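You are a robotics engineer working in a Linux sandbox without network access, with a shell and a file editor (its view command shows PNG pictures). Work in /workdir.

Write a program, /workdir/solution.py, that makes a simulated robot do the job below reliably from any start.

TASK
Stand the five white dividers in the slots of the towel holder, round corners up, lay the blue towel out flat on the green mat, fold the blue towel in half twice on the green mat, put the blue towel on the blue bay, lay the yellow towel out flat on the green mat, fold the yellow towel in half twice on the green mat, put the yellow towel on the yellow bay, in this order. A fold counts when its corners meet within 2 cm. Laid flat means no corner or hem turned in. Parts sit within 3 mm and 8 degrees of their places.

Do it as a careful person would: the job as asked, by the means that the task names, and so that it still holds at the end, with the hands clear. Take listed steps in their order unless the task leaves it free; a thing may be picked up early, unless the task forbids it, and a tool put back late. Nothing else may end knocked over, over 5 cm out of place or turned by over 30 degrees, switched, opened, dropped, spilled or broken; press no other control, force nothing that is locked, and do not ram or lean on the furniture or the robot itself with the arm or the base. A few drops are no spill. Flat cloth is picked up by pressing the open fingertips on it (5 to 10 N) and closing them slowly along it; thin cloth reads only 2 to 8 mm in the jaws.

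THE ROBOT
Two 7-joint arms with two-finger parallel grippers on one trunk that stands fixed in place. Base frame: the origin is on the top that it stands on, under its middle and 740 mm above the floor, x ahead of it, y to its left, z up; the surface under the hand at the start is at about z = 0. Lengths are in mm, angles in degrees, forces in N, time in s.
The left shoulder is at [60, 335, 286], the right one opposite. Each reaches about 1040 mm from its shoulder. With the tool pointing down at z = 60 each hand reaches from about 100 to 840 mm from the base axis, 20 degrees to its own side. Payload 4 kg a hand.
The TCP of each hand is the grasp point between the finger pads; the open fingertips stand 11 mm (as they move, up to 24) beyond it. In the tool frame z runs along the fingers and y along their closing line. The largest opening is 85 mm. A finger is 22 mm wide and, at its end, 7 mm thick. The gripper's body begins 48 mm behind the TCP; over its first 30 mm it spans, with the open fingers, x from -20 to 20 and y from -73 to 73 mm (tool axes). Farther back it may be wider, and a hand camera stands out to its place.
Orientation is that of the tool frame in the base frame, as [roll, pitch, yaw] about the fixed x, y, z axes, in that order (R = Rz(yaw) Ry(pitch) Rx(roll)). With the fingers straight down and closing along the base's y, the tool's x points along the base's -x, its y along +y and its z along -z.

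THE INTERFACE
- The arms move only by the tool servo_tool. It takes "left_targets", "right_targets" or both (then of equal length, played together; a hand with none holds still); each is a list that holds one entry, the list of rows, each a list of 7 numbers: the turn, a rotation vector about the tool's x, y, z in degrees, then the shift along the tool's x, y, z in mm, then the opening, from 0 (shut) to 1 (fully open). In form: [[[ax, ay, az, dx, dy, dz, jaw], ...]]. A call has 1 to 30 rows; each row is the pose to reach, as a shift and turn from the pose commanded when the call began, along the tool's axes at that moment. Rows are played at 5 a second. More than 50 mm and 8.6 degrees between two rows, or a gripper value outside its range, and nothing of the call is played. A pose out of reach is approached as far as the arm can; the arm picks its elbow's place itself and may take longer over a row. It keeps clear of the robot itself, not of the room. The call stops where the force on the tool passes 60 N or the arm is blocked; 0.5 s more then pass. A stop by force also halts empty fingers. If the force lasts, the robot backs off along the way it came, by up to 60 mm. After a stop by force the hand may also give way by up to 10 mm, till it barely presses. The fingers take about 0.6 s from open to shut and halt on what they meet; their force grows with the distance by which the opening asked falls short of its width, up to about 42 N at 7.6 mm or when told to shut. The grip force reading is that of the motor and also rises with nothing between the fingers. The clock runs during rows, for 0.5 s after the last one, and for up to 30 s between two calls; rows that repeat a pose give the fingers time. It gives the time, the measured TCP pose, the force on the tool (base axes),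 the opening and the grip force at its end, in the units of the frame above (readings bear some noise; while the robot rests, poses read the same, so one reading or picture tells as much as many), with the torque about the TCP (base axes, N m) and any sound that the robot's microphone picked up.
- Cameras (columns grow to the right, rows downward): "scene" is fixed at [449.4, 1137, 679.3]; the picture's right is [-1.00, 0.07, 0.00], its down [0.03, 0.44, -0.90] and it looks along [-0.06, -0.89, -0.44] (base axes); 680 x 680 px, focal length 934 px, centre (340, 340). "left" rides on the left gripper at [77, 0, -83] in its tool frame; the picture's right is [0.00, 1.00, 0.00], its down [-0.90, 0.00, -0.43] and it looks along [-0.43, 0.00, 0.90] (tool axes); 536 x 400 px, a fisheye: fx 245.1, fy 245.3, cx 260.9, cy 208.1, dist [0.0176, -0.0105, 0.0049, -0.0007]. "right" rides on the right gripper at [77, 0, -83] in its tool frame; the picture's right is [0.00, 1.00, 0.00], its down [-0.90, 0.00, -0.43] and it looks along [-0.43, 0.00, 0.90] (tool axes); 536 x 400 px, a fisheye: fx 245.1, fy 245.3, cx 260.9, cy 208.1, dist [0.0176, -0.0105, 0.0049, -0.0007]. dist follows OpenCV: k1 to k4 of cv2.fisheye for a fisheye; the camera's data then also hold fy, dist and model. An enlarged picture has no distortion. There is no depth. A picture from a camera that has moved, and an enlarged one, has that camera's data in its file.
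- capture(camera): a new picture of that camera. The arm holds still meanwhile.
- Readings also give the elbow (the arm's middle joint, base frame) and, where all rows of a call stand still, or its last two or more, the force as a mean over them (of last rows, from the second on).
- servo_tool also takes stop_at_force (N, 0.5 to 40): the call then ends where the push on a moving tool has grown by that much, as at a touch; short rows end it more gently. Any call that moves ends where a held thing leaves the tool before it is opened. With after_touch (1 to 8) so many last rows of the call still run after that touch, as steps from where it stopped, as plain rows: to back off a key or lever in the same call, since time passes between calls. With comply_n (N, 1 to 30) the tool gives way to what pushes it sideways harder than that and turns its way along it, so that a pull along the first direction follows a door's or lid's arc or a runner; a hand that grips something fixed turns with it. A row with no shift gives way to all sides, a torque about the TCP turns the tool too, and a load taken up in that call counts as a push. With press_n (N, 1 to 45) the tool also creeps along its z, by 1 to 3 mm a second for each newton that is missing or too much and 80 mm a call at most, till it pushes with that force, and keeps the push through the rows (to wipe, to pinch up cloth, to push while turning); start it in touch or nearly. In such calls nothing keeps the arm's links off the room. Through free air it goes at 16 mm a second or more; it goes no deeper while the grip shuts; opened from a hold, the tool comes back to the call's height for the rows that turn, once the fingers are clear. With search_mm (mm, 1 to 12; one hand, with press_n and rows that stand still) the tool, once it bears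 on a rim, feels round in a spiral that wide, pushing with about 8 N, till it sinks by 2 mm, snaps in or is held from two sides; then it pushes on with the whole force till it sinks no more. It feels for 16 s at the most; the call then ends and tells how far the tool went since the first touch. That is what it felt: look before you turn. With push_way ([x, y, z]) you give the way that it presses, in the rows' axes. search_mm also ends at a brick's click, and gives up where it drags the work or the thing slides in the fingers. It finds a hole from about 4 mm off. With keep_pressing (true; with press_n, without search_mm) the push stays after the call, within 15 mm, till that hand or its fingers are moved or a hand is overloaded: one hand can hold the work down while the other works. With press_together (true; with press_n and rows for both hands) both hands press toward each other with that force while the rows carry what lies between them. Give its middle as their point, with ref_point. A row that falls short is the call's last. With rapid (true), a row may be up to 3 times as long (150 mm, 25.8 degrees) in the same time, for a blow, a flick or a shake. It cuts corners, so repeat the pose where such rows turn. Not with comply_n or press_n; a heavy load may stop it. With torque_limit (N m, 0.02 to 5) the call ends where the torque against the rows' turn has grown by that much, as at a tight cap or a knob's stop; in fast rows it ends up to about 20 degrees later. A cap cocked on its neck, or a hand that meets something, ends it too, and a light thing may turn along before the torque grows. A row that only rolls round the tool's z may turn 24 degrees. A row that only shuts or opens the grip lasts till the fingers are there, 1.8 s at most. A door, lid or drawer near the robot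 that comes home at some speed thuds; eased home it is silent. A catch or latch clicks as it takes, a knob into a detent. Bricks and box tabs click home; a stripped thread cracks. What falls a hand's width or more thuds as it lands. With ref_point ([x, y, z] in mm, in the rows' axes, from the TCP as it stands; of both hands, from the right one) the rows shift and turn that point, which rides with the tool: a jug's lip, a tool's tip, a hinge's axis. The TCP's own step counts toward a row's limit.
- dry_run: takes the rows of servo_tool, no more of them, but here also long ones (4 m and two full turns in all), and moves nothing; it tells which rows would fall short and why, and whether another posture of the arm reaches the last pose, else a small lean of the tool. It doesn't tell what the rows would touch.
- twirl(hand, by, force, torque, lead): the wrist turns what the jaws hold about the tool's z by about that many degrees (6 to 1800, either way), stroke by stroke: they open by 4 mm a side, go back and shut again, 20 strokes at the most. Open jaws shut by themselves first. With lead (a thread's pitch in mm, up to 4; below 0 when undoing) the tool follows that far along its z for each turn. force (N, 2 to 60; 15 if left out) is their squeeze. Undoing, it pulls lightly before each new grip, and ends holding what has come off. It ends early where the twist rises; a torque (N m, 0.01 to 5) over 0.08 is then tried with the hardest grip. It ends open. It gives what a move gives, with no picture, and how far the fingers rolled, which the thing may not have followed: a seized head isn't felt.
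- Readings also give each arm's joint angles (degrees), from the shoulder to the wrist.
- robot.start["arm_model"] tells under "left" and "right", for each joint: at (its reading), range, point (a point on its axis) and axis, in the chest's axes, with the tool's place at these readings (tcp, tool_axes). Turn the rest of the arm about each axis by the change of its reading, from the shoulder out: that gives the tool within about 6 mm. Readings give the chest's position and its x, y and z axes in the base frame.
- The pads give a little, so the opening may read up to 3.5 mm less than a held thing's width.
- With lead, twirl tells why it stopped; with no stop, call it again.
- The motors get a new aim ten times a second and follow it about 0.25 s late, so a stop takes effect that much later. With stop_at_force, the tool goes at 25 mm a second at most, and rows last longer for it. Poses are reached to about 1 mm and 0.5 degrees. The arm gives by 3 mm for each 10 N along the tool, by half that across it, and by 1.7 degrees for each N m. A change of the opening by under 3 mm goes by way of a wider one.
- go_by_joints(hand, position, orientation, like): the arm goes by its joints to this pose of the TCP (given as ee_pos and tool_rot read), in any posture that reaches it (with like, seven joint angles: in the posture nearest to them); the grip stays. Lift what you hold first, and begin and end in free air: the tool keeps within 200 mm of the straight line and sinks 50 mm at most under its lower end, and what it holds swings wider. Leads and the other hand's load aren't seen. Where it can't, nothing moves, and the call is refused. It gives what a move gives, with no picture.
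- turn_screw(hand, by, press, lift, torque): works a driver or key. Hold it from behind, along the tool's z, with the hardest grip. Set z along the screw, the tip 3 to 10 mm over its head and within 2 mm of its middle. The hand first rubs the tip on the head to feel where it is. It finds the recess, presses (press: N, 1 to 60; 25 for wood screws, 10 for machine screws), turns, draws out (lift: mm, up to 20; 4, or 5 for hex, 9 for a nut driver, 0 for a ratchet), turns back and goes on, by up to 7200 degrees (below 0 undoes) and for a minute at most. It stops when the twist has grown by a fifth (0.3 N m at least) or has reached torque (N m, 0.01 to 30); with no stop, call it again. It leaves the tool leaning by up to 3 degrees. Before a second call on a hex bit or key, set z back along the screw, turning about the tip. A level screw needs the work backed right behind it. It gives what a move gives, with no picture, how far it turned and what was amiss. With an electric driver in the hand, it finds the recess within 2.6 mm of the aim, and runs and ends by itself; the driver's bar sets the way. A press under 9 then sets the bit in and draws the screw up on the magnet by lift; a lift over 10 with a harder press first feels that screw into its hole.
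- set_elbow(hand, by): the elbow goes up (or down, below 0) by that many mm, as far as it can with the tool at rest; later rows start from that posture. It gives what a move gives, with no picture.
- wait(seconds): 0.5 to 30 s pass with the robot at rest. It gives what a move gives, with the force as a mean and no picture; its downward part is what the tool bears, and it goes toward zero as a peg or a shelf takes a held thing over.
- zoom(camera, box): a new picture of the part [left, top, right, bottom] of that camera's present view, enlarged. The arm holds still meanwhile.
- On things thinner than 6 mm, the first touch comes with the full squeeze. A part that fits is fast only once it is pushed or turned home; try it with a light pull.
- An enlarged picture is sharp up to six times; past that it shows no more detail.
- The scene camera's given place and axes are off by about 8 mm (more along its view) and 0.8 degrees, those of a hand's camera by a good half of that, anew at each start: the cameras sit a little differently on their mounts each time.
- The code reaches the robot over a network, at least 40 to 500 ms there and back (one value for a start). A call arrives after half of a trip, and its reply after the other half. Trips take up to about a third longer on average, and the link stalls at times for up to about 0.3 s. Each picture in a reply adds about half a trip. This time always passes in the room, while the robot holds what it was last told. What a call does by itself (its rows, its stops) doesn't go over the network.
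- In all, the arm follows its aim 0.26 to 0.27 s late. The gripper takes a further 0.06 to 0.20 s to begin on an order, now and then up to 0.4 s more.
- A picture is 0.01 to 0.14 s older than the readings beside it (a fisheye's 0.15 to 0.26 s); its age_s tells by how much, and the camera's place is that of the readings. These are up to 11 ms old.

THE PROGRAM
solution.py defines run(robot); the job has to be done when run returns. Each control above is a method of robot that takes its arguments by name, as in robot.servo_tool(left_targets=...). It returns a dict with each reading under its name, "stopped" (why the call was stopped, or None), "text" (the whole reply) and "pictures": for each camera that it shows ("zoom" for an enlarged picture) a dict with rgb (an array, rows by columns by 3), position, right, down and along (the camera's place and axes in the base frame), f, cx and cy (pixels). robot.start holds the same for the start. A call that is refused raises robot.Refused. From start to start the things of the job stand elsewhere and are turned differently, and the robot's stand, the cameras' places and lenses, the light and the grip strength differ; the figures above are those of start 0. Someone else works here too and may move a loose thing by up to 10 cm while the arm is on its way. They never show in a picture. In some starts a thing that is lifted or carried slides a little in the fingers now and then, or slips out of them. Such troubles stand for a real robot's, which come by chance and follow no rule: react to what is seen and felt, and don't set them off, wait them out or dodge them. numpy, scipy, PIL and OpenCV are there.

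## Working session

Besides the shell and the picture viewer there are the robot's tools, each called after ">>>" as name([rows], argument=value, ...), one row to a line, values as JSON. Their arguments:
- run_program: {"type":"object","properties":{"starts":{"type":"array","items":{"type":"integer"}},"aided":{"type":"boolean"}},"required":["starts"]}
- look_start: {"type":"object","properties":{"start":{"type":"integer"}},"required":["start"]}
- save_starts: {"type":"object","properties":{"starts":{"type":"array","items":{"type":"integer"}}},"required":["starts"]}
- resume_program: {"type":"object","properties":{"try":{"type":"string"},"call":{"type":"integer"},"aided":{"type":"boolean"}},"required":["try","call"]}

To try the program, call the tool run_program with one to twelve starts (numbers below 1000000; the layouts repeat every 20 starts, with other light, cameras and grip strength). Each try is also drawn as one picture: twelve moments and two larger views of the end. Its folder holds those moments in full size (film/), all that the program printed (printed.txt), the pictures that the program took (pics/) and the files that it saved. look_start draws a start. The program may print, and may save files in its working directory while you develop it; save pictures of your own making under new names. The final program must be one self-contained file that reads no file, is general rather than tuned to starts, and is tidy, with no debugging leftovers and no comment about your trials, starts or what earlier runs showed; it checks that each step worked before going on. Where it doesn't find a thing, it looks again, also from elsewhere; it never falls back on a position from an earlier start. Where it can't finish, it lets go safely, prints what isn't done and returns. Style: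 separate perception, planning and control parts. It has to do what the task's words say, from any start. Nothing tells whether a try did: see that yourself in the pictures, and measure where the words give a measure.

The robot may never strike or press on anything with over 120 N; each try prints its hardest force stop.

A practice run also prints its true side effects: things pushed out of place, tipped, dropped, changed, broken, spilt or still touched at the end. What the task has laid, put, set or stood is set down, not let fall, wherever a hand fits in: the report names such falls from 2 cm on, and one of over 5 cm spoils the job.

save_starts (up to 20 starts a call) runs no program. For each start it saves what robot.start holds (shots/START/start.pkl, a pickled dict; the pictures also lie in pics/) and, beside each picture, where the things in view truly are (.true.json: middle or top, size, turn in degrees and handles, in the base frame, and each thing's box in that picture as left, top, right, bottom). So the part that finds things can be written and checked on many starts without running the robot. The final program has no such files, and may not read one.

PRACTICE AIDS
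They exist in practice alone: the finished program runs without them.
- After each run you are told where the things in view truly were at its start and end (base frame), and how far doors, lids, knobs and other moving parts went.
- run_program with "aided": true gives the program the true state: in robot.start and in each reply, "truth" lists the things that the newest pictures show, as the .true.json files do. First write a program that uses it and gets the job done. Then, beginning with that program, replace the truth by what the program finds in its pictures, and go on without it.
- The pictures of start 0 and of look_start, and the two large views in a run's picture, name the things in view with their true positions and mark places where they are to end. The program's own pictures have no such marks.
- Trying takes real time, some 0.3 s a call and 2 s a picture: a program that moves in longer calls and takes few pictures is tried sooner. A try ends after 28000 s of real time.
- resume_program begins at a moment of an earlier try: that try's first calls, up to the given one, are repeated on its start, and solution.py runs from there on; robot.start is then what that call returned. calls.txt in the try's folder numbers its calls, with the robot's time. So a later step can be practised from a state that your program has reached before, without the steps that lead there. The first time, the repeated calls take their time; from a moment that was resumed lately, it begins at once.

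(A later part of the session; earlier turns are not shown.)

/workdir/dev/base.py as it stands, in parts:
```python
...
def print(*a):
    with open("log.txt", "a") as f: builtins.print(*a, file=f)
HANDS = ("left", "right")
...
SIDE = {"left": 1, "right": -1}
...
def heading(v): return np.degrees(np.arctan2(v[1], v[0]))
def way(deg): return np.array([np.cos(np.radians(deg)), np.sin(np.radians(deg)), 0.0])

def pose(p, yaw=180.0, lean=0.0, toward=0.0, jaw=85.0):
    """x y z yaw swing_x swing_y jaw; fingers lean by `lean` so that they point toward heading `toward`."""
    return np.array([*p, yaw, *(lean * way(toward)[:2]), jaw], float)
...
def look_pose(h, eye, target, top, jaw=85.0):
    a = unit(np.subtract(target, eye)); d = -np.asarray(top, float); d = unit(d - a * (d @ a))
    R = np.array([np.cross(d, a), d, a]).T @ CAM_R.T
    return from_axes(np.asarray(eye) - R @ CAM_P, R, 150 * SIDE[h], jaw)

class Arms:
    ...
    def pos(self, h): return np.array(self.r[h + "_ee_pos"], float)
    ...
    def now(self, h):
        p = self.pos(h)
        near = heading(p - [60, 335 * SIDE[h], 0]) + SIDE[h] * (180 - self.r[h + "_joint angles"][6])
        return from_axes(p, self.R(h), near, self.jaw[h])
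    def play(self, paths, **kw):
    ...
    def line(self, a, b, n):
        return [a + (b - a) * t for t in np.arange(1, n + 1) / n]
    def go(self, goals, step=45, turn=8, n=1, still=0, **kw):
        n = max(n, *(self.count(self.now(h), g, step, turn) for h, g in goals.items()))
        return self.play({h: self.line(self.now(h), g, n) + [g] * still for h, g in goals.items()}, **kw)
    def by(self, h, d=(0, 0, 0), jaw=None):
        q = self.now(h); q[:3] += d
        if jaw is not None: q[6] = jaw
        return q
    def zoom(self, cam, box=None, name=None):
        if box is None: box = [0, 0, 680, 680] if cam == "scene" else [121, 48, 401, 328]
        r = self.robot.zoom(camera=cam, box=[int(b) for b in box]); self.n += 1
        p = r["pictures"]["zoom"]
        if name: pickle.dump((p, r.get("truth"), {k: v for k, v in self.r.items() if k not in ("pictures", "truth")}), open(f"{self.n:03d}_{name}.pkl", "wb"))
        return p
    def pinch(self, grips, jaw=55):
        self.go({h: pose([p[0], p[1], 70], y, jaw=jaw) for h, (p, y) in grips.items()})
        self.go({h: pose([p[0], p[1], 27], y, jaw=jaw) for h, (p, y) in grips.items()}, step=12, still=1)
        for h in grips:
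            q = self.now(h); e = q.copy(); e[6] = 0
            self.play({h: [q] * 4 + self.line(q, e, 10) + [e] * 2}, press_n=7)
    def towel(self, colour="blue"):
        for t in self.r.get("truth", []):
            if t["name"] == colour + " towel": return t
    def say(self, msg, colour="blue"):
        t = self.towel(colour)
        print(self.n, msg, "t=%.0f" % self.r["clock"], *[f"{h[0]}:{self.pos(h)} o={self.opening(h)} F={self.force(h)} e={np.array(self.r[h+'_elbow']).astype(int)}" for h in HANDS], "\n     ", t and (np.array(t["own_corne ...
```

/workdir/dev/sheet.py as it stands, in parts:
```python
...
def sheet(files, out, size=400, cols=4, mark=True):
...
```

```bash
cd /workdir; cat $(ls -d runs/* | tail -1)/log.txt | head -40; python3 dev/sheet.py - '*' 400 4
```

```text
0 start t=38 l:[618.5  68.5  36.3] o=2.6 F=[-0.2  0.  -0.1] e=[419 259 495] r:[406.3  -3.1 311.2] o=85.2 F=[-0.4  0.2 -0.1] e=[ 187 -378  685] 
      ([[261, 138, 13], [402, 184, 3], [618, 63, 30], [405, -48, 5]], 0.59, 30.0)
4 shut t=56 l:[617.6  67.7  35.9] o=2.6 F=[-2.1 -1.  -0.1] e=[423 262 493] r:[414.8 -26.9  27. ] o=6.8 F=[1.9 3.  7. ] e=[ 291 -167  592] 
      ([[265, 135, 14], [402, 177, 3], [618, 62, 30], [413, -28, 8]], 0.59, 30.0)
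7 up t=61 l:[479.3 149.3 329.2] o=2.6 F=[-2.5 -2.8 -0.3] e=[226 333 671] r:[329.  -18.8 329.6] o=6.1 F=[ 2.3  3.  -0.8] e=[ 154 -273  690] 
      ([[261, -14, 82], [454, 179, 73], [481, 144, 323], [330, -21, 311]], 0.22, 323.0)
9 w115 t=65 l:[300.3 179.  345.5] o=2.6 F=[  0.  -10.1  -0.2] e=[ 31 333 706] r:[300.1 -48.6 345.2] o=6.1 F=[-0.1  9.8 -0.4] e=[ 123 -305  700] 
      ([[269, -79, 91], [298, 194, 88], [302, 174, 340], [302, -48, 326]], 0.15, 340.0)
10 w120 t=67 l:[299.4 182.3 345.3] o=2.6 F=[  0.4 -16.1  -0.1] e=[ 26 334 705] r:[299.4 -51.8 346. ] o=6.1 F=[-0.5 16.1 -0.1] e=[ 116 -306  703] 
      ([[269, -80, 91], [291, 193, 88], [301, 177, 339], [302, -51, 327]], 0.16, 339.0)
  note 11 ['stopped in row 4 (right hand): the held thing left the tool; the commanded pose is now the measured one']
11 w125 t=68 l:[300.3 196.8 344.1] o=2.6 F=[ 0.1 -0.9 -0.8] e=[ 24 329 704] r:[300.8 -68.1 343.3] o=0.0 F=[-0.2  1.   0.2] e=[ 114 -312  701] 
      ([[302, 302, 3], [338, 240, 98], [302, 192, 338], [382, 160, 91]], 0.14, 338.0)
12 w130 t=70 l:[300.  194.2 345.3] o=2.6 F=[ 0.1 -0.1 -0.1] e=[ 21 328 704] r:[300.1 -64.9 344.9] o=0.0 F=[-0.2  0.1  0.1] e=[ 110 -314  703] 
      ([[276, 227, 3], [344, 222, 97], [302, 189, 339], [340, 173, 84]], 0.12, 339.0)
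14 hang t=73 l:[199.6 189.1 325.9] o=2.6 F=[-0.3  0.  -0.7] e=[-80 324 681] r:[200.5 -61.  325. ] o=0.0 F=[-0.3  0.2 -0.3] e=[  63 -331  706] 
      ([[275, 229, 3], [230, 290, 85], [201, 184, 320], [243, 100, 73]], 0.14, 320.0)
15 touch t=75 l:[262.1 191.4 259.2] o=2.6 F=[ 0.8 -1.  -0.9] e=[ 14 331 705] r:[260.  -59.9 259.8] o=0.0 F=[ 0.7  0.1 -0.1] e=[ 120 -306  700] 
      ([[275, 229, 3], [266, 277, 11], [264, 186, 253], [266, 147, 3]], 0.19, 253.0)
18 laid t=81 l:[495.6 189.9  32.7] o=2.6 F=[-0.3 -0.2  1. ] e=[345 304 594] r:[496.3 -59.7  31.9] o=0.0 F=[ 1.  -0.6 -0.3] e=[ 337 -203  575] 
      ([[290, 226, 3], [274, 292, 3], [499, 186, 27], [282, 90, 3]], 0.43, 50.0)
20 open t=84 l:[496.1 191.3  30.3] o=50.3 F=[-0.3  0.1  0.5] e=[347 300 592] r:[494.3 -60.5  32.8] o=50.4 F=[-0.3 -0.6 -0.8] e=[ 339 -204  575] 
      ([[290, 226, 3], [273, 292, 3], [513, 176, 22], [281, 89, 3]], 0.44, 49.0)
23 flat t=89 l:[451.2 329.9 250.9] o=85.0 F=[-0.2  0.2  0.4] e=[168 373 690] r:[365.2  -5.6 308.3] o=84.9 F=[-0.2  0.2  0.8] e=[ 151 -355  696] 
      ([[290, 226, 3], [273, 292, 3], [517, 182, 19], [281, 89, 3]], 0.45, 49.0)
```

View /workdir/pics/sheet.jpg

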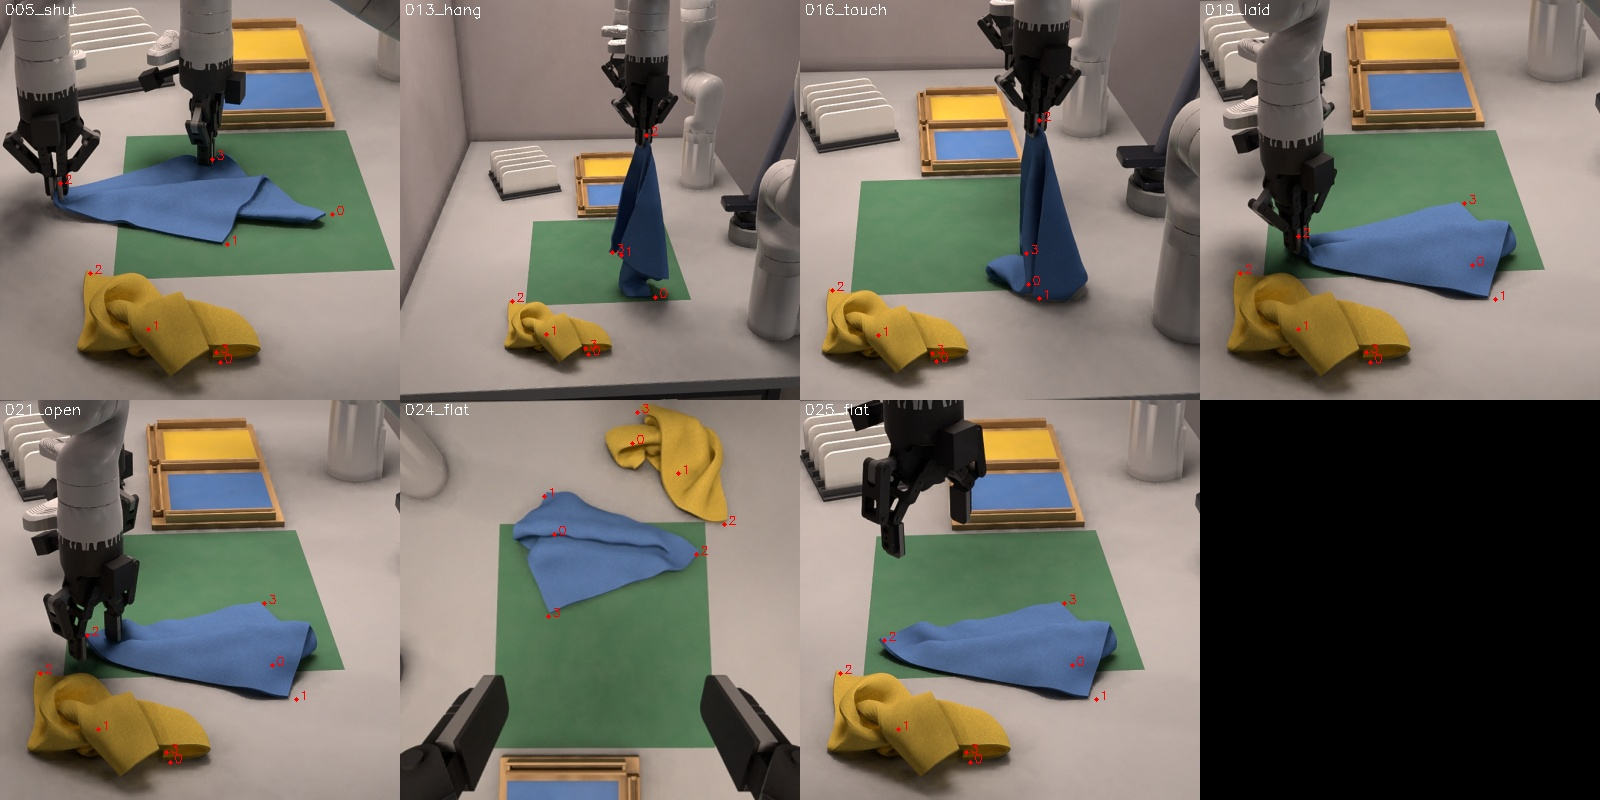

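```bash
cd /workdir && cat dev/base.py > solution.py; cat >> solution.py <<'EOF'

def run(robot):
    A = Arms(robot)
    A.r = robot.wait(seconds=0.5)
    C = np.array(A.towel()["own_corners"])
    inw = heading(C[2]-C[3]) + 45
    g = C[3] + 12 * way(inw)
    A.go({"right": pose([g[0], g[1], 150], inw-270)})
    A.pinch({"right": (g, inw-270)}, jaw=42)
    A.say("shut")
    A.go({h: A.by(h, [0,0,60]) for h in HANDS}, step=20)
    A.go({"left": pose([470,140,330],110,jaw=0), "right": pose([340,-10,330],-150,jaw=0)}, step=25)
    w=95
    both=lambda x,z,yaw=110,jaw=0: {"left": pose([x,65+w,z],yaw,jaw=jaw), "right": pose([x,65-w,z],-yaw,jaw=jaw)}
    A.go(both(300,330), step=25, still=3)
    w=130
    A.go(both(300,330), step=2, stop_at_force=2)
    A.say("taut")
    w=np.linalg.norm(A.pos("left")-A.pos("right"))/2-2
    A.go(both(200,300), step=25, still=3)
    A.say("hang");A.zoom("scene", [150,50,650,550], "hang")
    A.go(both(260,240), step=20)
    A.say("touch");A.zoom("scene", [150,150,650,650], "touch")
    A.go(both(450,70), step=20)
    A.go(both(475,32,135), step=10)
    A.say("laid");A.zoom("scene", [150,240,550,640], "laid")
    A.go(both(475,32,135,50), n=6)
    A.say("open");A.zoom("scene", [150,240,550,640], "open")
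    A.go(both(490,120,135,50), step=20)
    A.go({"right": look_pose("right", [365, 20, 420], [365, 60, 0], [0, 1, 0]), "left": pose([450,330,250],135)}, still=2)
    A.say("flat"); A.zoom("right", None, "flat");A.zoom("scene", [150,240,550,640], "flat")
EOF
```

```text
(no output)
```

>>> resume_program(try="005_start0", call=14, aided=true)

```text
start 0: the program ran to its end; ended at 84 s after 22 calls; force stops 0; side effects: none; picture: runs/007_start0/film.png
truly, at the start (base frame, mm): white divider middle [599.0, -442.0, 44.0], turned 18.0 degrees; white divider middle [586.0, -402.0, 44.0], turned 18.0 degrees; white divider middle [573.0, -362.0, 44.0], turned 18.0 degrees; white divider middle [560.0, -322.0, 44.0], turned 18.0 degrees; white divider middle [547.0, -282.0, 44.0], turned 18.0 degrees; blue towel middle [281.0, 348.0, 23.0], its own corners [[221.0, 386.0, 3.0], [297.0, 330.0, 4.0], [364.0, 234.0, 12.0], [226.0, 411.0, 38.0]], 27% lying open; green mat top [365.0, 60.0, 0.0], turned -90.0 degrees; blue bay top [305.0, -237.0, 12.0], turned -90.0 degrees; yellow towel middle [481.0, 348.0, 23.0], its own corners [[421.0, 386.0, 3.0], [497.0, 330.0, 4.0], [566.0, 236.0, 12.0], [426.0, 409.0, 37.0]], 27% lying open; yellow bay top [305.0, -433.0, 12.0], turned -90.0 degrees; divider stand middle [573.0, -362.0, 9.0], turned 18.0 degrees; wooden towel holder middle [315.0, -335.0, 13.0], turned -90.0 degrees
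truly, at the end (base frame, mm): white divider middle [599.0, -442.0, 44.0], turned 18.0 degrees; white divider middle [586.0, -402.0, 44.0], turned 18.0 degrees; white divider middle [573.0, -362.0, 44.0], turned 18.0 degrees; white divider middle [560.0, -322.0, 44.0], turned 18.0 degrees; white divider middle [547.0, -282.0, 44.0], turned 18.0 degrees; blue towel middle [358.0, 69.0, 3.0], its own corners [[223.0, -73.0, 3.0], [224.0, 205.0, 3.0], [496.0, 198.0, 17.0], [496.0, -64.0, 3.0]], 100% lying open; green mat top [365.0, 60.0, 0.0], turned -90.0 degrees; blue bay top [305.0, -237.0, 12.0], turned -90.0 degrees; yellow towel middle [481.0, 348.0, 23.0], its own corners [[421.0, 386.0, 3.0], [497.0, 330.0, 4.0], [566.0, 236.0, 12.0], [426.0, 409.0, 37.0]], 27% lying open; yellow bay top [305.0, -433.0, 12.0], turned -90.0 degrees; wooden towel holder middle [315.0, -335.0, 13.0], turned -90.0 degrees
```

```bash
cd /workdir; cat $(ls -d runs/* | tail -1)/log.txt | head -40; tail -3 $(ls -d runs/* | tail -1)/calls.txt; python3 dev/sheet.py - '*' 400 3
```

```text
4 shut t=56 l:[617.7  68.   36. ] o=2.6 F=[-1.9 -0.9 -0.1] e=[423 262 493] r:[412.2 -33.   27.2] o=4.8 F=[1.9 2.3 7. ] e=[ 288 -167  594] 
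      ([[264, 138, 14], [403, 181, 3], [618, 63, 30], [411, -34, 7]], 0.6, 30.0)
  note 8 ["stopped in row 12 (left hand): the force on the tool changed by as much as was asked; the commanded pose now lies on the row's line, as far along as the tool got"]
8 taut t=66 l:[299.9 178.6 329.5] o=2.6 F=[-0.2 -1.4 -0.5] e=[ 32 332 704] r:[299.9 -48.6 331. ] o=4.1 F=[ 0.4  1.8 -0.1] e=[ 126 -305  700] 
      ([[262, -62, 62], [304, 209, 74], [302, 174, 324], [301, -50, 311]], 0.16, 324.0)
9 hang t=68 l:[200.  175.6 302.4] o=2.6 F=[-0.3 -0.4 -0.4] e=[-56 335 693] r:[200.4 -46.3 300.8] o=4.1 F=[-0.5  0.5 -0.1] e=[  84 -320  705] 
      ([[175, -63, 31], [207, 210, 47], [202, 171, 296], [201, -47, 281]], 0.14, 296.0)
11 touch t=70 l:[259.9 176.8 240.4] o=2.6 F=[ 0.3  0.1 -1.1] e=[ 38 337 705] r:[259.4 -47.  238.8] o=4.1 F=[-0.9  0.2 -0.3] e=[ 136 -293  697] 
      ([[191, -61, 3], [231, 213, 3], [262, 172, 234], [260, -48, 219]], 0.26, 234.0)
14 laid t=76 l:[474.4 176.4  33.1] o=2.6 F=[-0.7 -0.2  0.1] e=[335 290 599] r:[474.3 -45.   34.1] o=4.1 F=[0.4 0.1 4.1] e=[ 328 -195  579] 
      ([[224, -73, 3], [224, 205, 3], [478, 173, 27], [475, -46, 14]], 0.97, 27.0)
16 open t=78 l:[475.2 177.   30.8] o=49.6 F=[ 0.1 -0.8 -0.1] e=[336 287 599] r:[472.8 -46.1  31.3] o=50.0 F=[-0.5  0.1  0.6] e=[ 329 -192  577] 
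      ([[223, -73, 3], [224, 205, 3], [490, 193, 27], [489, -61, 16]], 0.99, 27.0)
19 flat t=84 l:[451.1 329.7 251.2] o=85.4 F=[-0.4  0.3  0. ] e=[167 369 688] r:[366.1  -4.8 308.8] o=85.4 F=[-0.3 -0.2  0.8] e=[ 151 -359  694] 
      ([[223, -73, 3], [224, 205, 3], [496, 198, 17], [496, -64, 3]], 1.0, 17.0)
34 83.5 s servo_tool
35 83.8 s zoom
36 84.1 s zoom
```

View /workdir/pics/sheet.jpg

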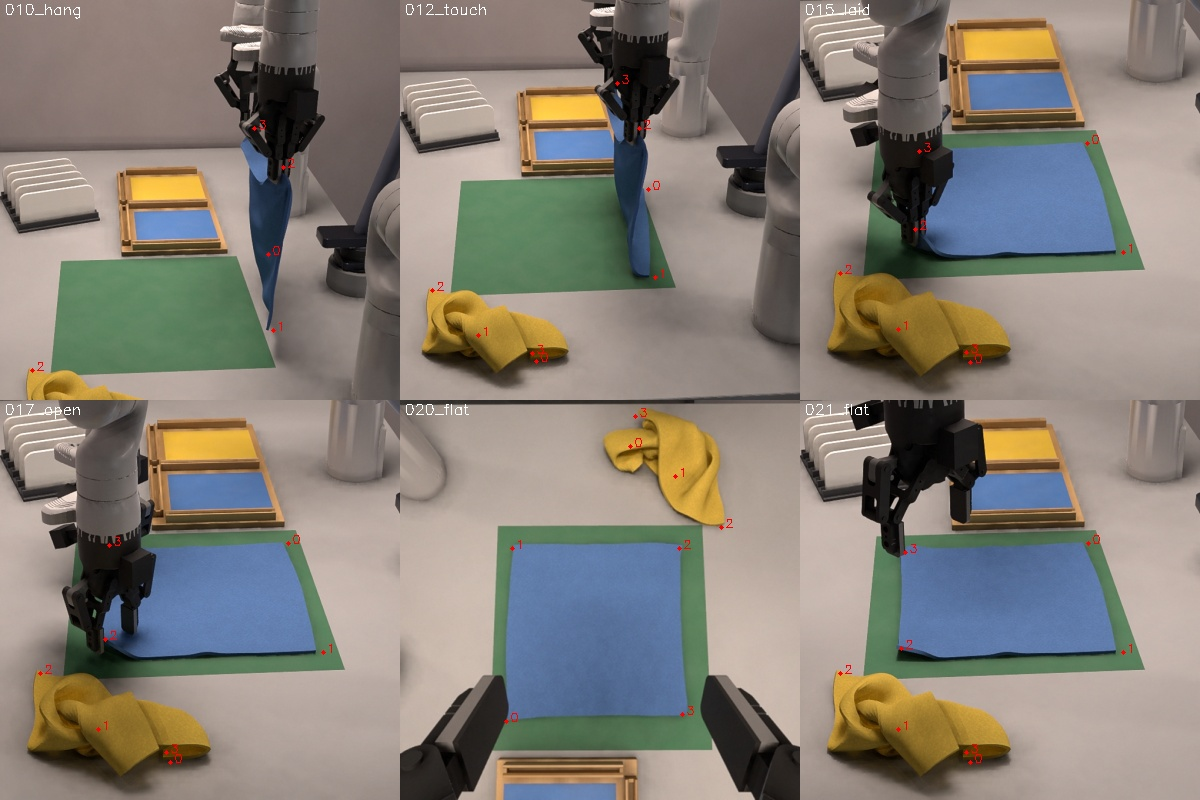

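```bash
cd /workdir && python3 - <<'EOF'
s=open('/workdir/dev/base.py').read()
s=s.replace('''    def towel(self''','''    def nip(self, grips, depth=32, out=8, keep=1.0, z=30, press=7, rows=10):
        """grips: hand -> (edge point, inward heading, yaw)"""
        jaw = depth + out
        at = lambda p, inw, d, z: [*(np.array([p[0], p[1], 0]) + d * way(inw))[:2], z]
        self.go({h: pose(at(p, inw, depth - jaw / 2, z + 45), y, jaw=jaw) for h, (p, inw, y) in grips.items()})
        self.go({h: pose(at(p, inw, depth - jaw / 2, z), y, jaw=jaw) for h, (p, inw, y) in grips.items()}, step=12, still=1)
        paths = {}
        for h, (p, inw, y) in grips.items():
            q = self.now(h); e = q.copy(); e[6] = 0; e[:3] += way(inw) * (jaw / 2 - 2) * keep
            paths[h] = [q] * 4 + self.line(q, e, rows) + [e] * 2
        self.play(paths, press_n=press)
    def towel(self''')
open('/workdir/dev/base.py','w').write(s)
EOF
cat dev/base.py > solution.py; cat >> solution.py <<'EOF'

def run(robot):
    A = Arms(robot)
    A.r = robot.wait(seconds=0.5)
    C = np.array(A.towel()["own_corners"]); C[:,2]=0
    S=[200,300,500,600]
    A.go({"left": pose([480,190,150],135), "right": pose([480,-60,150],-135)})
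    d=32
    A.nip({"left": (C[2],225,135), "right": (C[3],135,-135)}, d)
    A.say("shut"); A.zoom("scene", [210,420,330,540], "shut")
    ends={"left": C[1]+d*way(315), "right": C[0]+d*way(45)}
    paths={}
    for h in HANDS:
        a=A.now(h); e=pose([*ends[h][:2],37],45*SIDE[h],jaw=0)
        L=np.linalg.norm(e[:2]-a[:2])
        P=[]
        for t in np.linspace(0,1,25)[1:]:
            s=(1-np.cos(np.pi*t))/2
            q=a+(e-a)*s; q[2]+=0.38*L*np.sin(np.pi*s)**0.8
            P.append(q)
        paths[h]=P
    A.play({h:P[:12] for h,P in paths.items()})
    A.say("mid"); A.zoom("scene", S, "mid")
    A.play({h:P[12:] for h,P in paths.items()})
    A.say("end"); A.zoom("scene", S, "end")
    out={"left":way(135),"right":way(225)}
    A.go({h:A.by(h,out[h]*20,40) for h in HANDS}, n=6, still=1)
    A.say("open"); A.zoom("scene", [370,420,490,540], "open")
    A.go({h:A.by(h,out[h]*20+[0,0,6],40) for h in HANDS}, n=4)
    A.go({h:A.by(h,[0,0,100],40) for h in HANDS}, n=4)
    A.go({"right": look_pose("right", [330, 20, 380], [330, 60, 0], [0, 1, 0]), "left": pose([400,330,250],135)}, still=2)
    A.say("fold1"); A.zoom("right", [161,108,361,308], "fold1");A.zoom("scene", S, "fold1")
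EOF
cat > dev/show.sh <<'EOF'
cd /workdir; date; d=$(ls -d runs/* | tail -1); cat $d/log.txt | sed 's/ e=\[[^]]*\]//g' | cut -c1-220 | head -${3:-50}; tail -1 $d/calls.txt; python3 dev/sheet.py - '*' ${1:-400} ${2:-3}
EOF
```

```text
(no output)
```

>>> resume_program(try="007_start0", call=36, aided=true)

```text
start 0: the program ran to its end; ended at 112 s after 17 calls; force stops 0; side effects: none; picture: runs/008_start0/film.png
truly, at the start (base frame, mm): white divider middle [599.0, -442.0, 44.0], turned 18.0 degrees; white divider middle [586.0, -402.0, 44.0], turned 18.0 degrees; white divider middle [573.0, -362.0, 44.0], turned 18.0 degrees; white divider middle [560.0, -322.0, 44.0], turned 18.0 degrees; white divider middle [547.0, -282.0, 44.0], turned 18.0 degrees; blue towel middle [281.0, 348.0, 23.0], its own corners [[221.0, 386.0, 3.0], [297.0, 330.0, 4.0], [364.0, 234.0, 12.0], [226.0, 411.0, 38.0]], 27% lying open; green mat top [365.0, 60.0, 0.0], turned -90.0 degrees; blue bay top [305.0, -237.0, 12.0], turned -90.0 degrees; yellow towel middle [481.0, 348.0, 23.0], its own corners [[421.0, 386.0, 3.0], [497.0, 330.0, 4.0], [566.0, 236.0, 12.0], [426.0, 409.0, 37.0]], 27% lying open; yellow bay top [305.0, -433.0, 12.0], turned -90.0 degrees; divider stand middle [573.0, -362.0, 9.0], turned 18.0 degrees; wooden towel holder middle [315.0, -335.0, 13.0], turned -90.0 degrees
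truly, at the end (base frame, mm): white divider middle [599.0, -442.0, 44.0], turned 18.0 degrees; white divider middle [586.0, -402.0, 44.0], turned 18.0 degrees; white divider middle [573.0, -362.0, 44.0], turned 18.0 degrees; white divider middle [560.0, -322.0, 44.0], turned 18.0 degrees; white divider middle [547.0, -282.0, 44.0], turned 18.0 degrees; blue towel middle [283.0, 74.0, 6.0], its own corners [[223.0, -68.0, 3.0], [217.0, 207.0, 3.0], [219.0, 209.0, 9.0], [226.0, -57.0, 23.0]], 53% lying open; green mat top [365.0, 60.0, 0.0], turned -90.0 degrees; yellow towel middle [481.0, 348.0, 23.0], its own corners [[421.0, 386.0, 3.0], [497.0, 330.0, 4.0], [566.0, 236.0, 12.0], [426.0, 409.0, 37.0]], 27% lying open; wooden towel holder middle [315.0, -335.0, 13.0], turned -90.0 degrees
```

```bash
bash /workdir/dev/show.sh
```

```text
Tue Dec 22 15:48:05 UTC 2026
4 shut t=95 l:[475.8 176.6  27.4] o=2.4 F=[0.9 0.8 6.4] r:[479.1 -43.2  27.5] o=3.7 F=[ 1.2 -1.5  7. ] 
      ([[223, -72, 3], [225, 204, 3], [476, 177, 16], [479, -45, 3]], 0.98, 18.0)
6 mid t=98 l:[360.  176.8 116.5] o=2.4 F=[-0.8 -3.1  0.5] r:[359.4 -45.4 119.2] o=3.0 F=[-0.6  3.7 -0.1] 
      ([[222, -72, 3], [225, 204, 3], [360, 177, 105], [360, -46, 95]], 0.56, 110.0)
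8 end t=102 l:[245.4 185.2  37.3] o=2.4 F=[ 0.9 -1.5 -0.3] r:[245.7 -51.1  36.1] o=3.0 F=[0.1 1.2 1.7] 
      ([[224, -71, 3], [224, 204, 3], [246, 186, 26], [246, -51, 12]], 0.52, 26.0)
  note 10 ['left hand out of reach, approached as far as the arm can: row 5 (row 5: joint 4 at its end (1 is at the shoulder); short by 4.0 mm and 0.0 degrees)']
10 open t=105 l:[237.5 192.8  37. ] o=33.1 F=[-0.3 -0.5  0. ] r:[233.8 -63.5  36.3] o=34.0 F=[-0.1  0.   0.3] 
      ([[223, -68, 3], [217, 207, 3], [227, 202, 25], [226, -57, 23]], 0.53, 25.0)
  note 12 ['left hand out of reach, approached as far as the arm can: row 2 (row 2: joint 4 at its end (1 is at the shoulder); short by 7.0 mm and 0.0 degrees)']
14 fold1 t=111 l:[397.3 332.8 250.7] o=85.3 F=[-0.1  0.2  0.2] r:[332.   -4.1 268. ] o=85.2 F=[-0.1 -0.1 -0. ] 
      ([[223, -68, 3], [217, 207, 3], [219, 209, 9], [226, -57, 23]], 0.53, 23.0)
53 111.8 s zoom
```

View /workdir/pics/sheet.jpg

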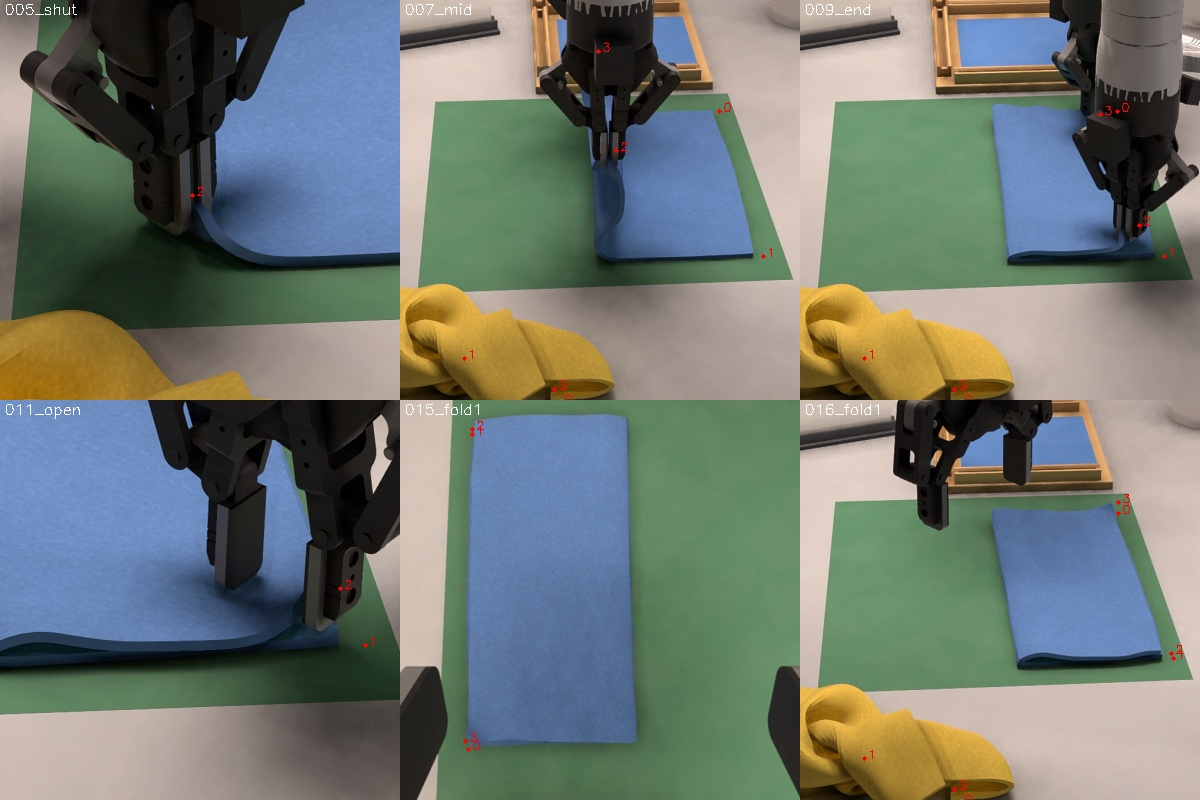

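```bash
cd /workdir && cat dev/base.py > solution.py; cat >> solution.py <<'EOF'

def run(robot):
    A = Arms(robot)
    A.r = robot.wait(seconds=0.5)
    C = np.array(A.towel()["own_corners"]); C[:,2]=0
    h="right"
    p=np.array([290,-66,0.]); tgt=np.array([287,212,0.])
    A.go({"right": pose([290,-50,150],-180), "left": look_pose("left",[560,60,170],[290,40,0],[0,0,1])+[0,0,0,0,0,0,0]})
    B=[161,108,361,308]
    d=40
    A.nip({h: (p,90,-180)}, d, 10, z=36)
    A.say("shut"); A.zoom("left", [161,160,261,260], "shut")
    a=A.now(h); e=pose([*(tgt-d*way(90))[:2],47],-180,jaw=0)
    L=np.linalg.norm(e[:2]-a[:2])
    P=[]
    for t in np.linspace(0,1,25)[1:]:
        s=(1-np.cos(np.pi*t))/2
        q=a+(e-a)*s; q[2]+=0.38*L*np.sin(np.pi*s)**0.8
        P.append(q)
    A.play({h:P[:12]})
    A.say("mid"); A.zoom("left", B, "mid")
    A.play({h:P[12:]})
    A.say("end"); A.zoom("left", B, "end")
    A.go({h:A.by(h,way(90)*20,40)}, n=6, still=1)
    A.say("open"); A.zoom("left", B, "open")
    A.go({h:A.by(h,way(90)*25+[0,0,6],40)}, n=4)
    A.go({h:A.by(h,[0,0,100],40)}, n=4)
    A.zoom("left", B, "fold2")
    A.go({"right": look_pose("right", [290, 100, 330], [290, 130, 0], [0, 1, 0])}, still=2)
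    A.say("fold2"); A.zoom("right", [161,108,361,308], "fold2")
EOF
python3 - <<'EOF'
import sys; sys.path.insert(0,'/workdir/dev')
from base import *
import builtins
builtins.print(look_pose("left",[560,60,170],[290,40,0],[0,0,1]), look_pose("left",[560,60,170],[290,40,0],[0,0,-1]))
EOF
```

```text
[486.7  54.6  83.9   4.2 -83.1  -6.2  85. ] [450.8  51.9 141.2 184.2 -32.3  -2.4  85. ]
```

>>> resume_program(try="008_start0", call=53, aided=true)

```text
start 0: the program ran to its end; ended at 144 s after 17 calls; force stops 0; side effects: none; picture: runs/009_start0/film.png
truly, at the start (base frame, mm): white divider middle [599.0, -442.0, 44.0], turned 18.0 degrees; white divider middle [586.0, -402.0, 44.0], turned 18.0 degrees; white divider middle [573.0, -362.0, 44.0], turned 18.0 degrees; white divider middle [560.0, -322.0, 44.0], turned 18.0 degrees; white divider middle [547.0, -282.0, 44.0], turned 18.0 degrees; blue towel middle [281.0, 348.0, 23.0], its own corners [[221.0, 386.0, 3.0], [297.0, 330.0, 4.0], [364.0, 234.0, 12.0], [226.0, 411.0, 38.0]], 27% lying open; green mat top [365.0, 60.0, 0.0], turned -90.0 degrees; blue bay top [305.0, -237.0, 12.0], turned -90.0 degrees; yellow towel middle [481.0, 348.0, 23.0], its own corners [[421.0, 386.0, 3.0], [497.0, 330.0, 4.0], [566.0, 236.0, 12.0], [426.0, 409.0, 37.0]], 27% lying open; yellow bay top [305.0, -433.0, 12.0], turned -90.0 degrees; divider stand middle [573.0, -362.0, 9.0], turned 18.0 degrees; wooden towel holder middle [315.0, -335.0, 13.0], turned -90.0 degrees
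truly, at the end (base frame, mm): white divider middle [599.0, -442.0, 44.0], turned 18.0 degrees; white divider middle [586.0, -402.0, 44.0], turned 18.0 degrees; white divider middle [573.0, -362.0, 44.0], turned 18.0 degrees; white divider middle [560.0, -322.0, 44.0], turned 18.0 degrees; white divider middle [547.0, -282.0, 44.0], turned 18.0 degrees; blue towel middle [282.0, 151.0, 13.0], its own corners [[220.0, 213.0, 24.0], [217.0, 207.0, 3.0], [219.0, 210.0, 8.0], [221.0, 224.0, 8.0]], 28% lying open; green mat top [365.0, 60.0, 0.0], turned -90.0 degrees; blue bay top [305.0, -237.0, 12.0], turned -90.0 degrees; yellow towel middle [481.0, 348.0, 23.0], its own corners [[421.0, 386.0, 3.0], [497.0, 330.0, 4.0], [566.0, 236.0, 12.0], [426.0, 409.0, 37.0]], 27% lying open; yellow bay top [305.0, -433.0, 12.0], turned -90.0 degrees
```

```bash
bash /workdir/dev/show.sh
```

```text
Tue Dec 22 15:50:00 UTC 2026
  note 1 ['left hand out of reach, approached as far as the arm can: row 18 (row 18: joint 6 at its end (1 is at the shoulder); short by 13.0 mm and 6.0 degrees)']
4 shut t=126 l:[459.3 141.6 137.1] o=85.1 F=[-0.2  0.1  0.2] r:[289.7 -29.9  29.6] o=8.0 F=[ 0.4 -3.1  6.8] 
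      ([[239, -64, 3], [217, 206, 3], [220, 209, 9], [234, -54, 30]], 0.49, 39.0)
6 mid t=129 l:[459.3 141.6 137.1] o=85.1 F=[ 0.1  0.3 -0.5] r:[287.9  70.1 113. ] o=8.0 F=[ 0.3  0.5 -1.2] 
      ([[240, 35, 85], [217, 206, 3], [220, 209, 9], [232, 45, 112]], 0.32, 119.0)
8 end t=133 l:[459.3 141.6 137.1] o=85.1 F=[-0.4 -0.3 -0.4] r:[288.  173.6  47.4] o=8.2 F=[-0.7 -1.   2.3] 
      ([[236, 140, 26], [217, 207, 3], [219, 210, 9], [235, 153, 55]], 0.26, 55.0)
10 open t=135 l:[459.3 141.7 137.1] o=85.1 F=[0.5 0.  0.3] r:[287.6 194.9  47.4] o=39.9 F=[-0.3  0.7 -0.8] 
      ([[220, 212, 28], [217, 207, 3], [219, 210, 10], [224, 225, 17]], 0.27, 37.0)
15 fold2 t=143 l:[459.3 141.6 137.1] o=85.1 F=[-0.1  0.  -0.2] r:[290.6  75.7 219.7] o=85.6 F=[-0.2 -0.2  0.1] 
      ([[220, 213, 24], [217, 207, 3], [219, 210, 8], [221, 224, 8]], 0.28, 32.0)
70 143.3 s zoom
```

View /workdir/pics/sheet.jpg

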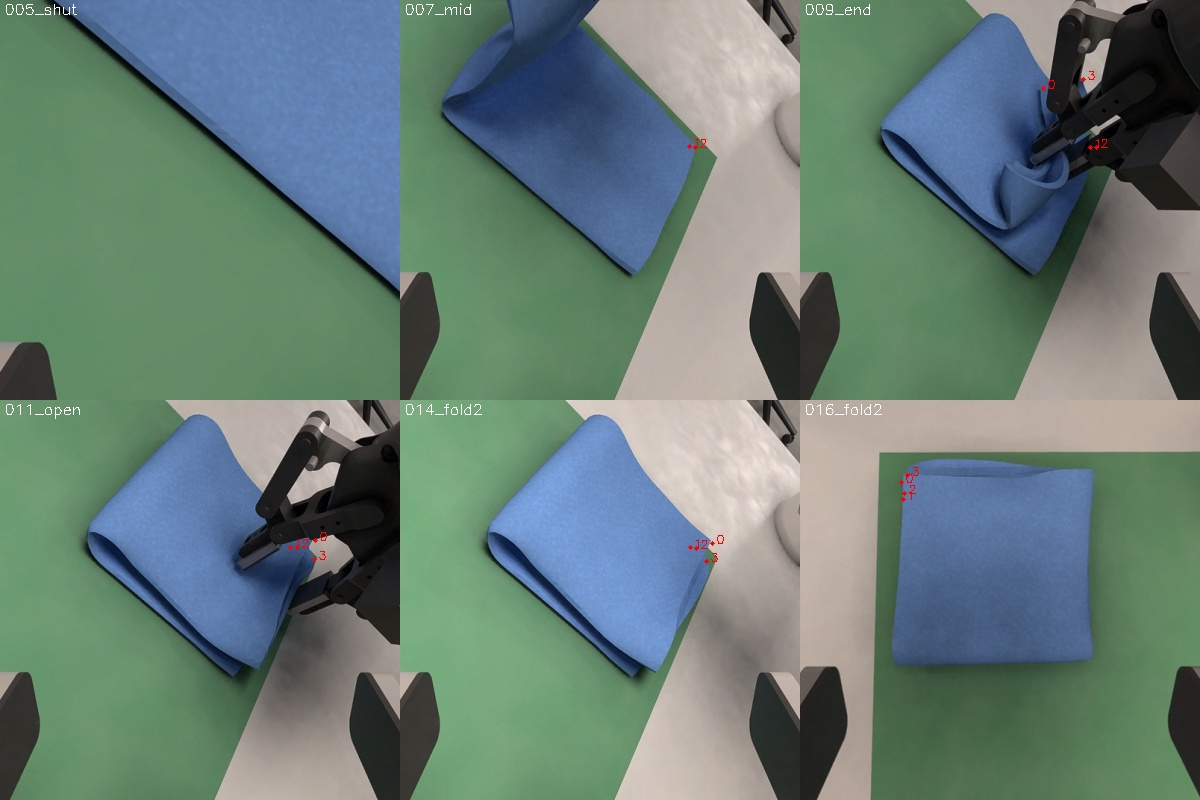

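```bash
cd /workdir && python3 - <<'EOF'
import pickle,numpy as np
p=pickle.load(open('/workdir/runs/009_start0/016_fold2.pkl','rb'))[0]
def hit(u,v,z):
    u*=536/400; v*=536/400
    d=p['along']+p['right']*(u-p['cx'])/p['f']+p['down']*(v-p['cy'])/p['f']
    return (p['position']+d*(z-p['position'][2])/d[2]).round()
print(hit(93,262,16),hit(292,259,16),hit(293,70,20),hit(79,52,0))
EOF
cat dev/base.py > solution.py; cat >> solution.py <<'EOF'

def run(robot):
    A = Arms(robot)
    A.r = robot.wait(seconds=0.5)
    h="right"
    p=np.array([281,78,0.])
    A.go({"left": pose([520,250,250],90)})
    A.go({"right": pose([290,90,150],-180), "left": look_pose("left",[560,130,140],[290,100,0],[0,0,-1])})
    B=[181,128,341,288]
    d=42
    A.nip({h: (p,90,-180)}, d, 12, z=45, press=10)
    A.say("shut"); A.zoom("left", B, "shut")
    A.go({h:A.by(h,[0,20,50])}, n=6)
    A.say("up"); A.zoom("left", B, "up")
    A.go({h:A.by(h,[0,60,90])}, n=8, still=2)
    A.say("up"); A.zoom("left", [161,160,361,360], "up")
    A.go({h:pose([330,0,260],-270,jaw=0)}, step=25)
    A.say("up"); A.zoom("scene", [260,150,460,350], "up")
    A.go({h:pose([345,-237,260],-270,jaw=0)}, step=25)
    A.go({h:pose([355,-237,165],-270,jaw=0)}, step=20)
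    A.say("over"); A.zoom("scene", [290,210,450,370], "over")
    A.go({h:pose([280,-237,60],-270,30,0,jaw=0)}, step=10)
    A.say("laid"); A.zoom("scene", [290,210,450,370], "laid")
    A.go({h:A.by(h,[-10,0,5],50)}, n=6, still=1)
    A.say("open"); A.zoom("scene", [290,210,450,370], "open")
    A.go({h:A.by(h,[-30,0,100],50)}, n=6)
    A.go({"right": look_pose("right", [305, -237, 330], [305, -237, 0], [0, -1, 0])-[0,0,0,0,0,0,0]}, still=2)
    A.say("bay"); A.zoom("right", [161,108,361,308], "bay");A.zoom("scene", [290,210,450,370], "open")
EOF
```

```text
[215.  84.  16.] [357.  86.  16.] [359. 224.  20.] [197. 246.   0.]
```

>>> resume_program(try="009_start0", call=70, aided=true)

```text
start 0: the program ran to its end; ended at 185 s after 24 calls; force stops 0; side effects: none; picture: runs/010_start0/film.png
truly, at the start (base frame, mm): white divider middle [599.0, -442.0, 44.0], turned 18.0 degrees; white divider middle [586.0, -402.0, 44.0], turned 18.0 degrees; white divider middle [573.0, -362.0, 44.0], turned 18.0 degrees; white divider middle [560.0, -322.0, 44.0], turned 18.0 degrees; white divider middle [547.0, -282.0, 44.0], turned 18.0 degrees; blue towel middle [281.0, 348.0, 23.0], its own corners [[221.0, 386.0, 3.0], [297.0, 330.0, 4.0], [364.0, 234.0, 12.0], [226.0, 411.0, 38.0]], 27% lying open; green mat top [365.0, 60.0, 0.0], turned -90.0 degrees; blue bay top [305.0, -237.0, 12.0], turned -90.0 degrees; yellow towel middle [481.0, 348.0, 23.0], its own corners [[421.0, 386.0, 3.0], [497.0, 330.0, 4.0], [566.0, 236.0, 12.0], [426.0, 409.0, 37.0]], 27% lying open; yellow bay top [305.0, -433.0, 12.0], turned -90.0 degrees; divider stand middle [573.0, -362.0, 9.0], turned 18.0 degrees; wooden towel holder middle [315.0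, -335.0, 13.0], turned -90.0 degrees
truly, at the end (base frame, mm): white divider middle [599.0, -442.0, 44.0], turned 18.0 degrees; white divider middle [586.0, -402.0, 44.0], turned 18.0 degrees; white divider middle [573.0, -362.0, 44.0], turned 18.0 degrees; white divider middle [560.0, -322.0, 44.0], turned 18.0 degrees; white divider middle [547.0, -282.0, 44.0], turned 18.0 degrees; blue towel middle [292.0, -234.0, 25.0], its own corners [[348.0, -162.0, 35.0], [349.0, -169.0, 15.0], [354.0, -172.0, 20.0], [365.0, -179.0, 19.0]], 27% lying open; green mat top [365.0, 60.0, 0.0], turned -90.0 degrees; blue bay top [305.0, -237.0, 12.0], turned -90.0 degrees; yellow towel middle [481.0, 348.0, 23.0], its own corners [[421.0, 386.0, 3.0], [497.0, 330.0, 4.0], [566.0, 236.0, 12.0], [426.0, 409.0, 37.0]], 27% lying open; yellow bay top [305.0, -433.0, 12.0], turned -90.0 degrees; wooden towel holder middle [315.0, -335.0, 13.0], turned -90.0 degrees; divider stand middle [573.0, -362.0, 9.0], turned 18.0 degrees
```

```bash
bash /workdir/dev/show.sh
```

```text
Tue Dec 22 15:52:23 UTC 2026
5 shut t=159 l:[450.5 116.1 119.6] o=85.1 F=[0.  0.1 0.1] r:[283.6 115.9  35.6] o=9.4 F=[ 0.8 -4.2 10.5] 
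      ([[225, 219, 25], [221, 213, 3], [223, 216, 8], [226, 230, 8]], 0.24, 40.0)
7 up t=161 l:[450.5 116.  119.5] o=85.1 F=[ 0.  -0.3 -0.3] r:[281.5 137.7  81.6] o=8.8 F=[ 0.   0.3 -0.7] 
      ([[224, 226, 23], [221, 219, 3], [223, 222, 8], [226, 237, 7]], 0.2, 80.0)
9 up t=164 l:[450.5 116.  119.5] o=85.1 F=[ 0.1 -0.1  0.4] r:[281.8 196.7 170.9] o=8.8 F=[-0.4 -0.2 -0.2] 
      ([[210, 219, 54], [221, 192, 21], [219, 202, 27], [224, 211, 23]], 0.1, 169.0)
11 up t=168 l:[450.5 116.  119.5] o=85.1 F=[-0.3 -0.2  0. ] r:[330.2  -0.  260.6] o=7.6 F=[ 0.1  0.  -0.4] 
      ([[359, 77, 148], [319, 64, 112], [330, 64, 116], [341, 59, 112]], 0.1, 260.0)
14 over t=172 l:[450.5 116.  119.7] o=85.1 F=[ 0.  -0.5 -0.6] r:[ 353.6 -236.2  163.9] o=7.6 F=[-0.2  0.9 -0.4] 
      ([[379, -159, 51], [341, -171, 16], [354, -173, 19], [364, -178, 15]], 0.1, 164.0)
  note 16 ['right hand out of reach, approached as far as the arm can: row 7 (row 7: joint 4 at its end (1 is at the shoulder); short by 9.0 mm and 2.0 degrees)']
16 laid t=176 l:[450.5 116.  119.5] o=85.1 F=[ 0.6  0.  -0.1] r:[ 319.8 -236.9  114.9] o=7.6 F=[ 0.2 -0.3 -0.9] 
      ([[346, -161, 31], [348, -169, 15], [354, -172, 20], [367, -178, 19]], 0.15, 116.0)
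18 open t=179 l:[450.5 116.  119.5] o=85.1 F=[-0.4 -0.3 -0.1] r:[ 310.5 -237.6  120.8] o=50.0 F=[0.5 0.2 0. ] 
      ([[348, -162, 35], [349, -169, 15], [354, -172, 20], [365, -179, 19]], 0.27, 48.0)
21 bay t=184 l:[450.5 116.1 119.5] o=85.1 F=[-0.2  0.1 -0.1] r:[ 305.6 -204.3  221.8] o=85.4 F=[0.1 0.1 0.3] 
      ([[348, -162, 35], [349, -169, 15], [354, -172, 20], [365, -179, 19]], 0.27, 48.0)
94 184.7 s zoom
```

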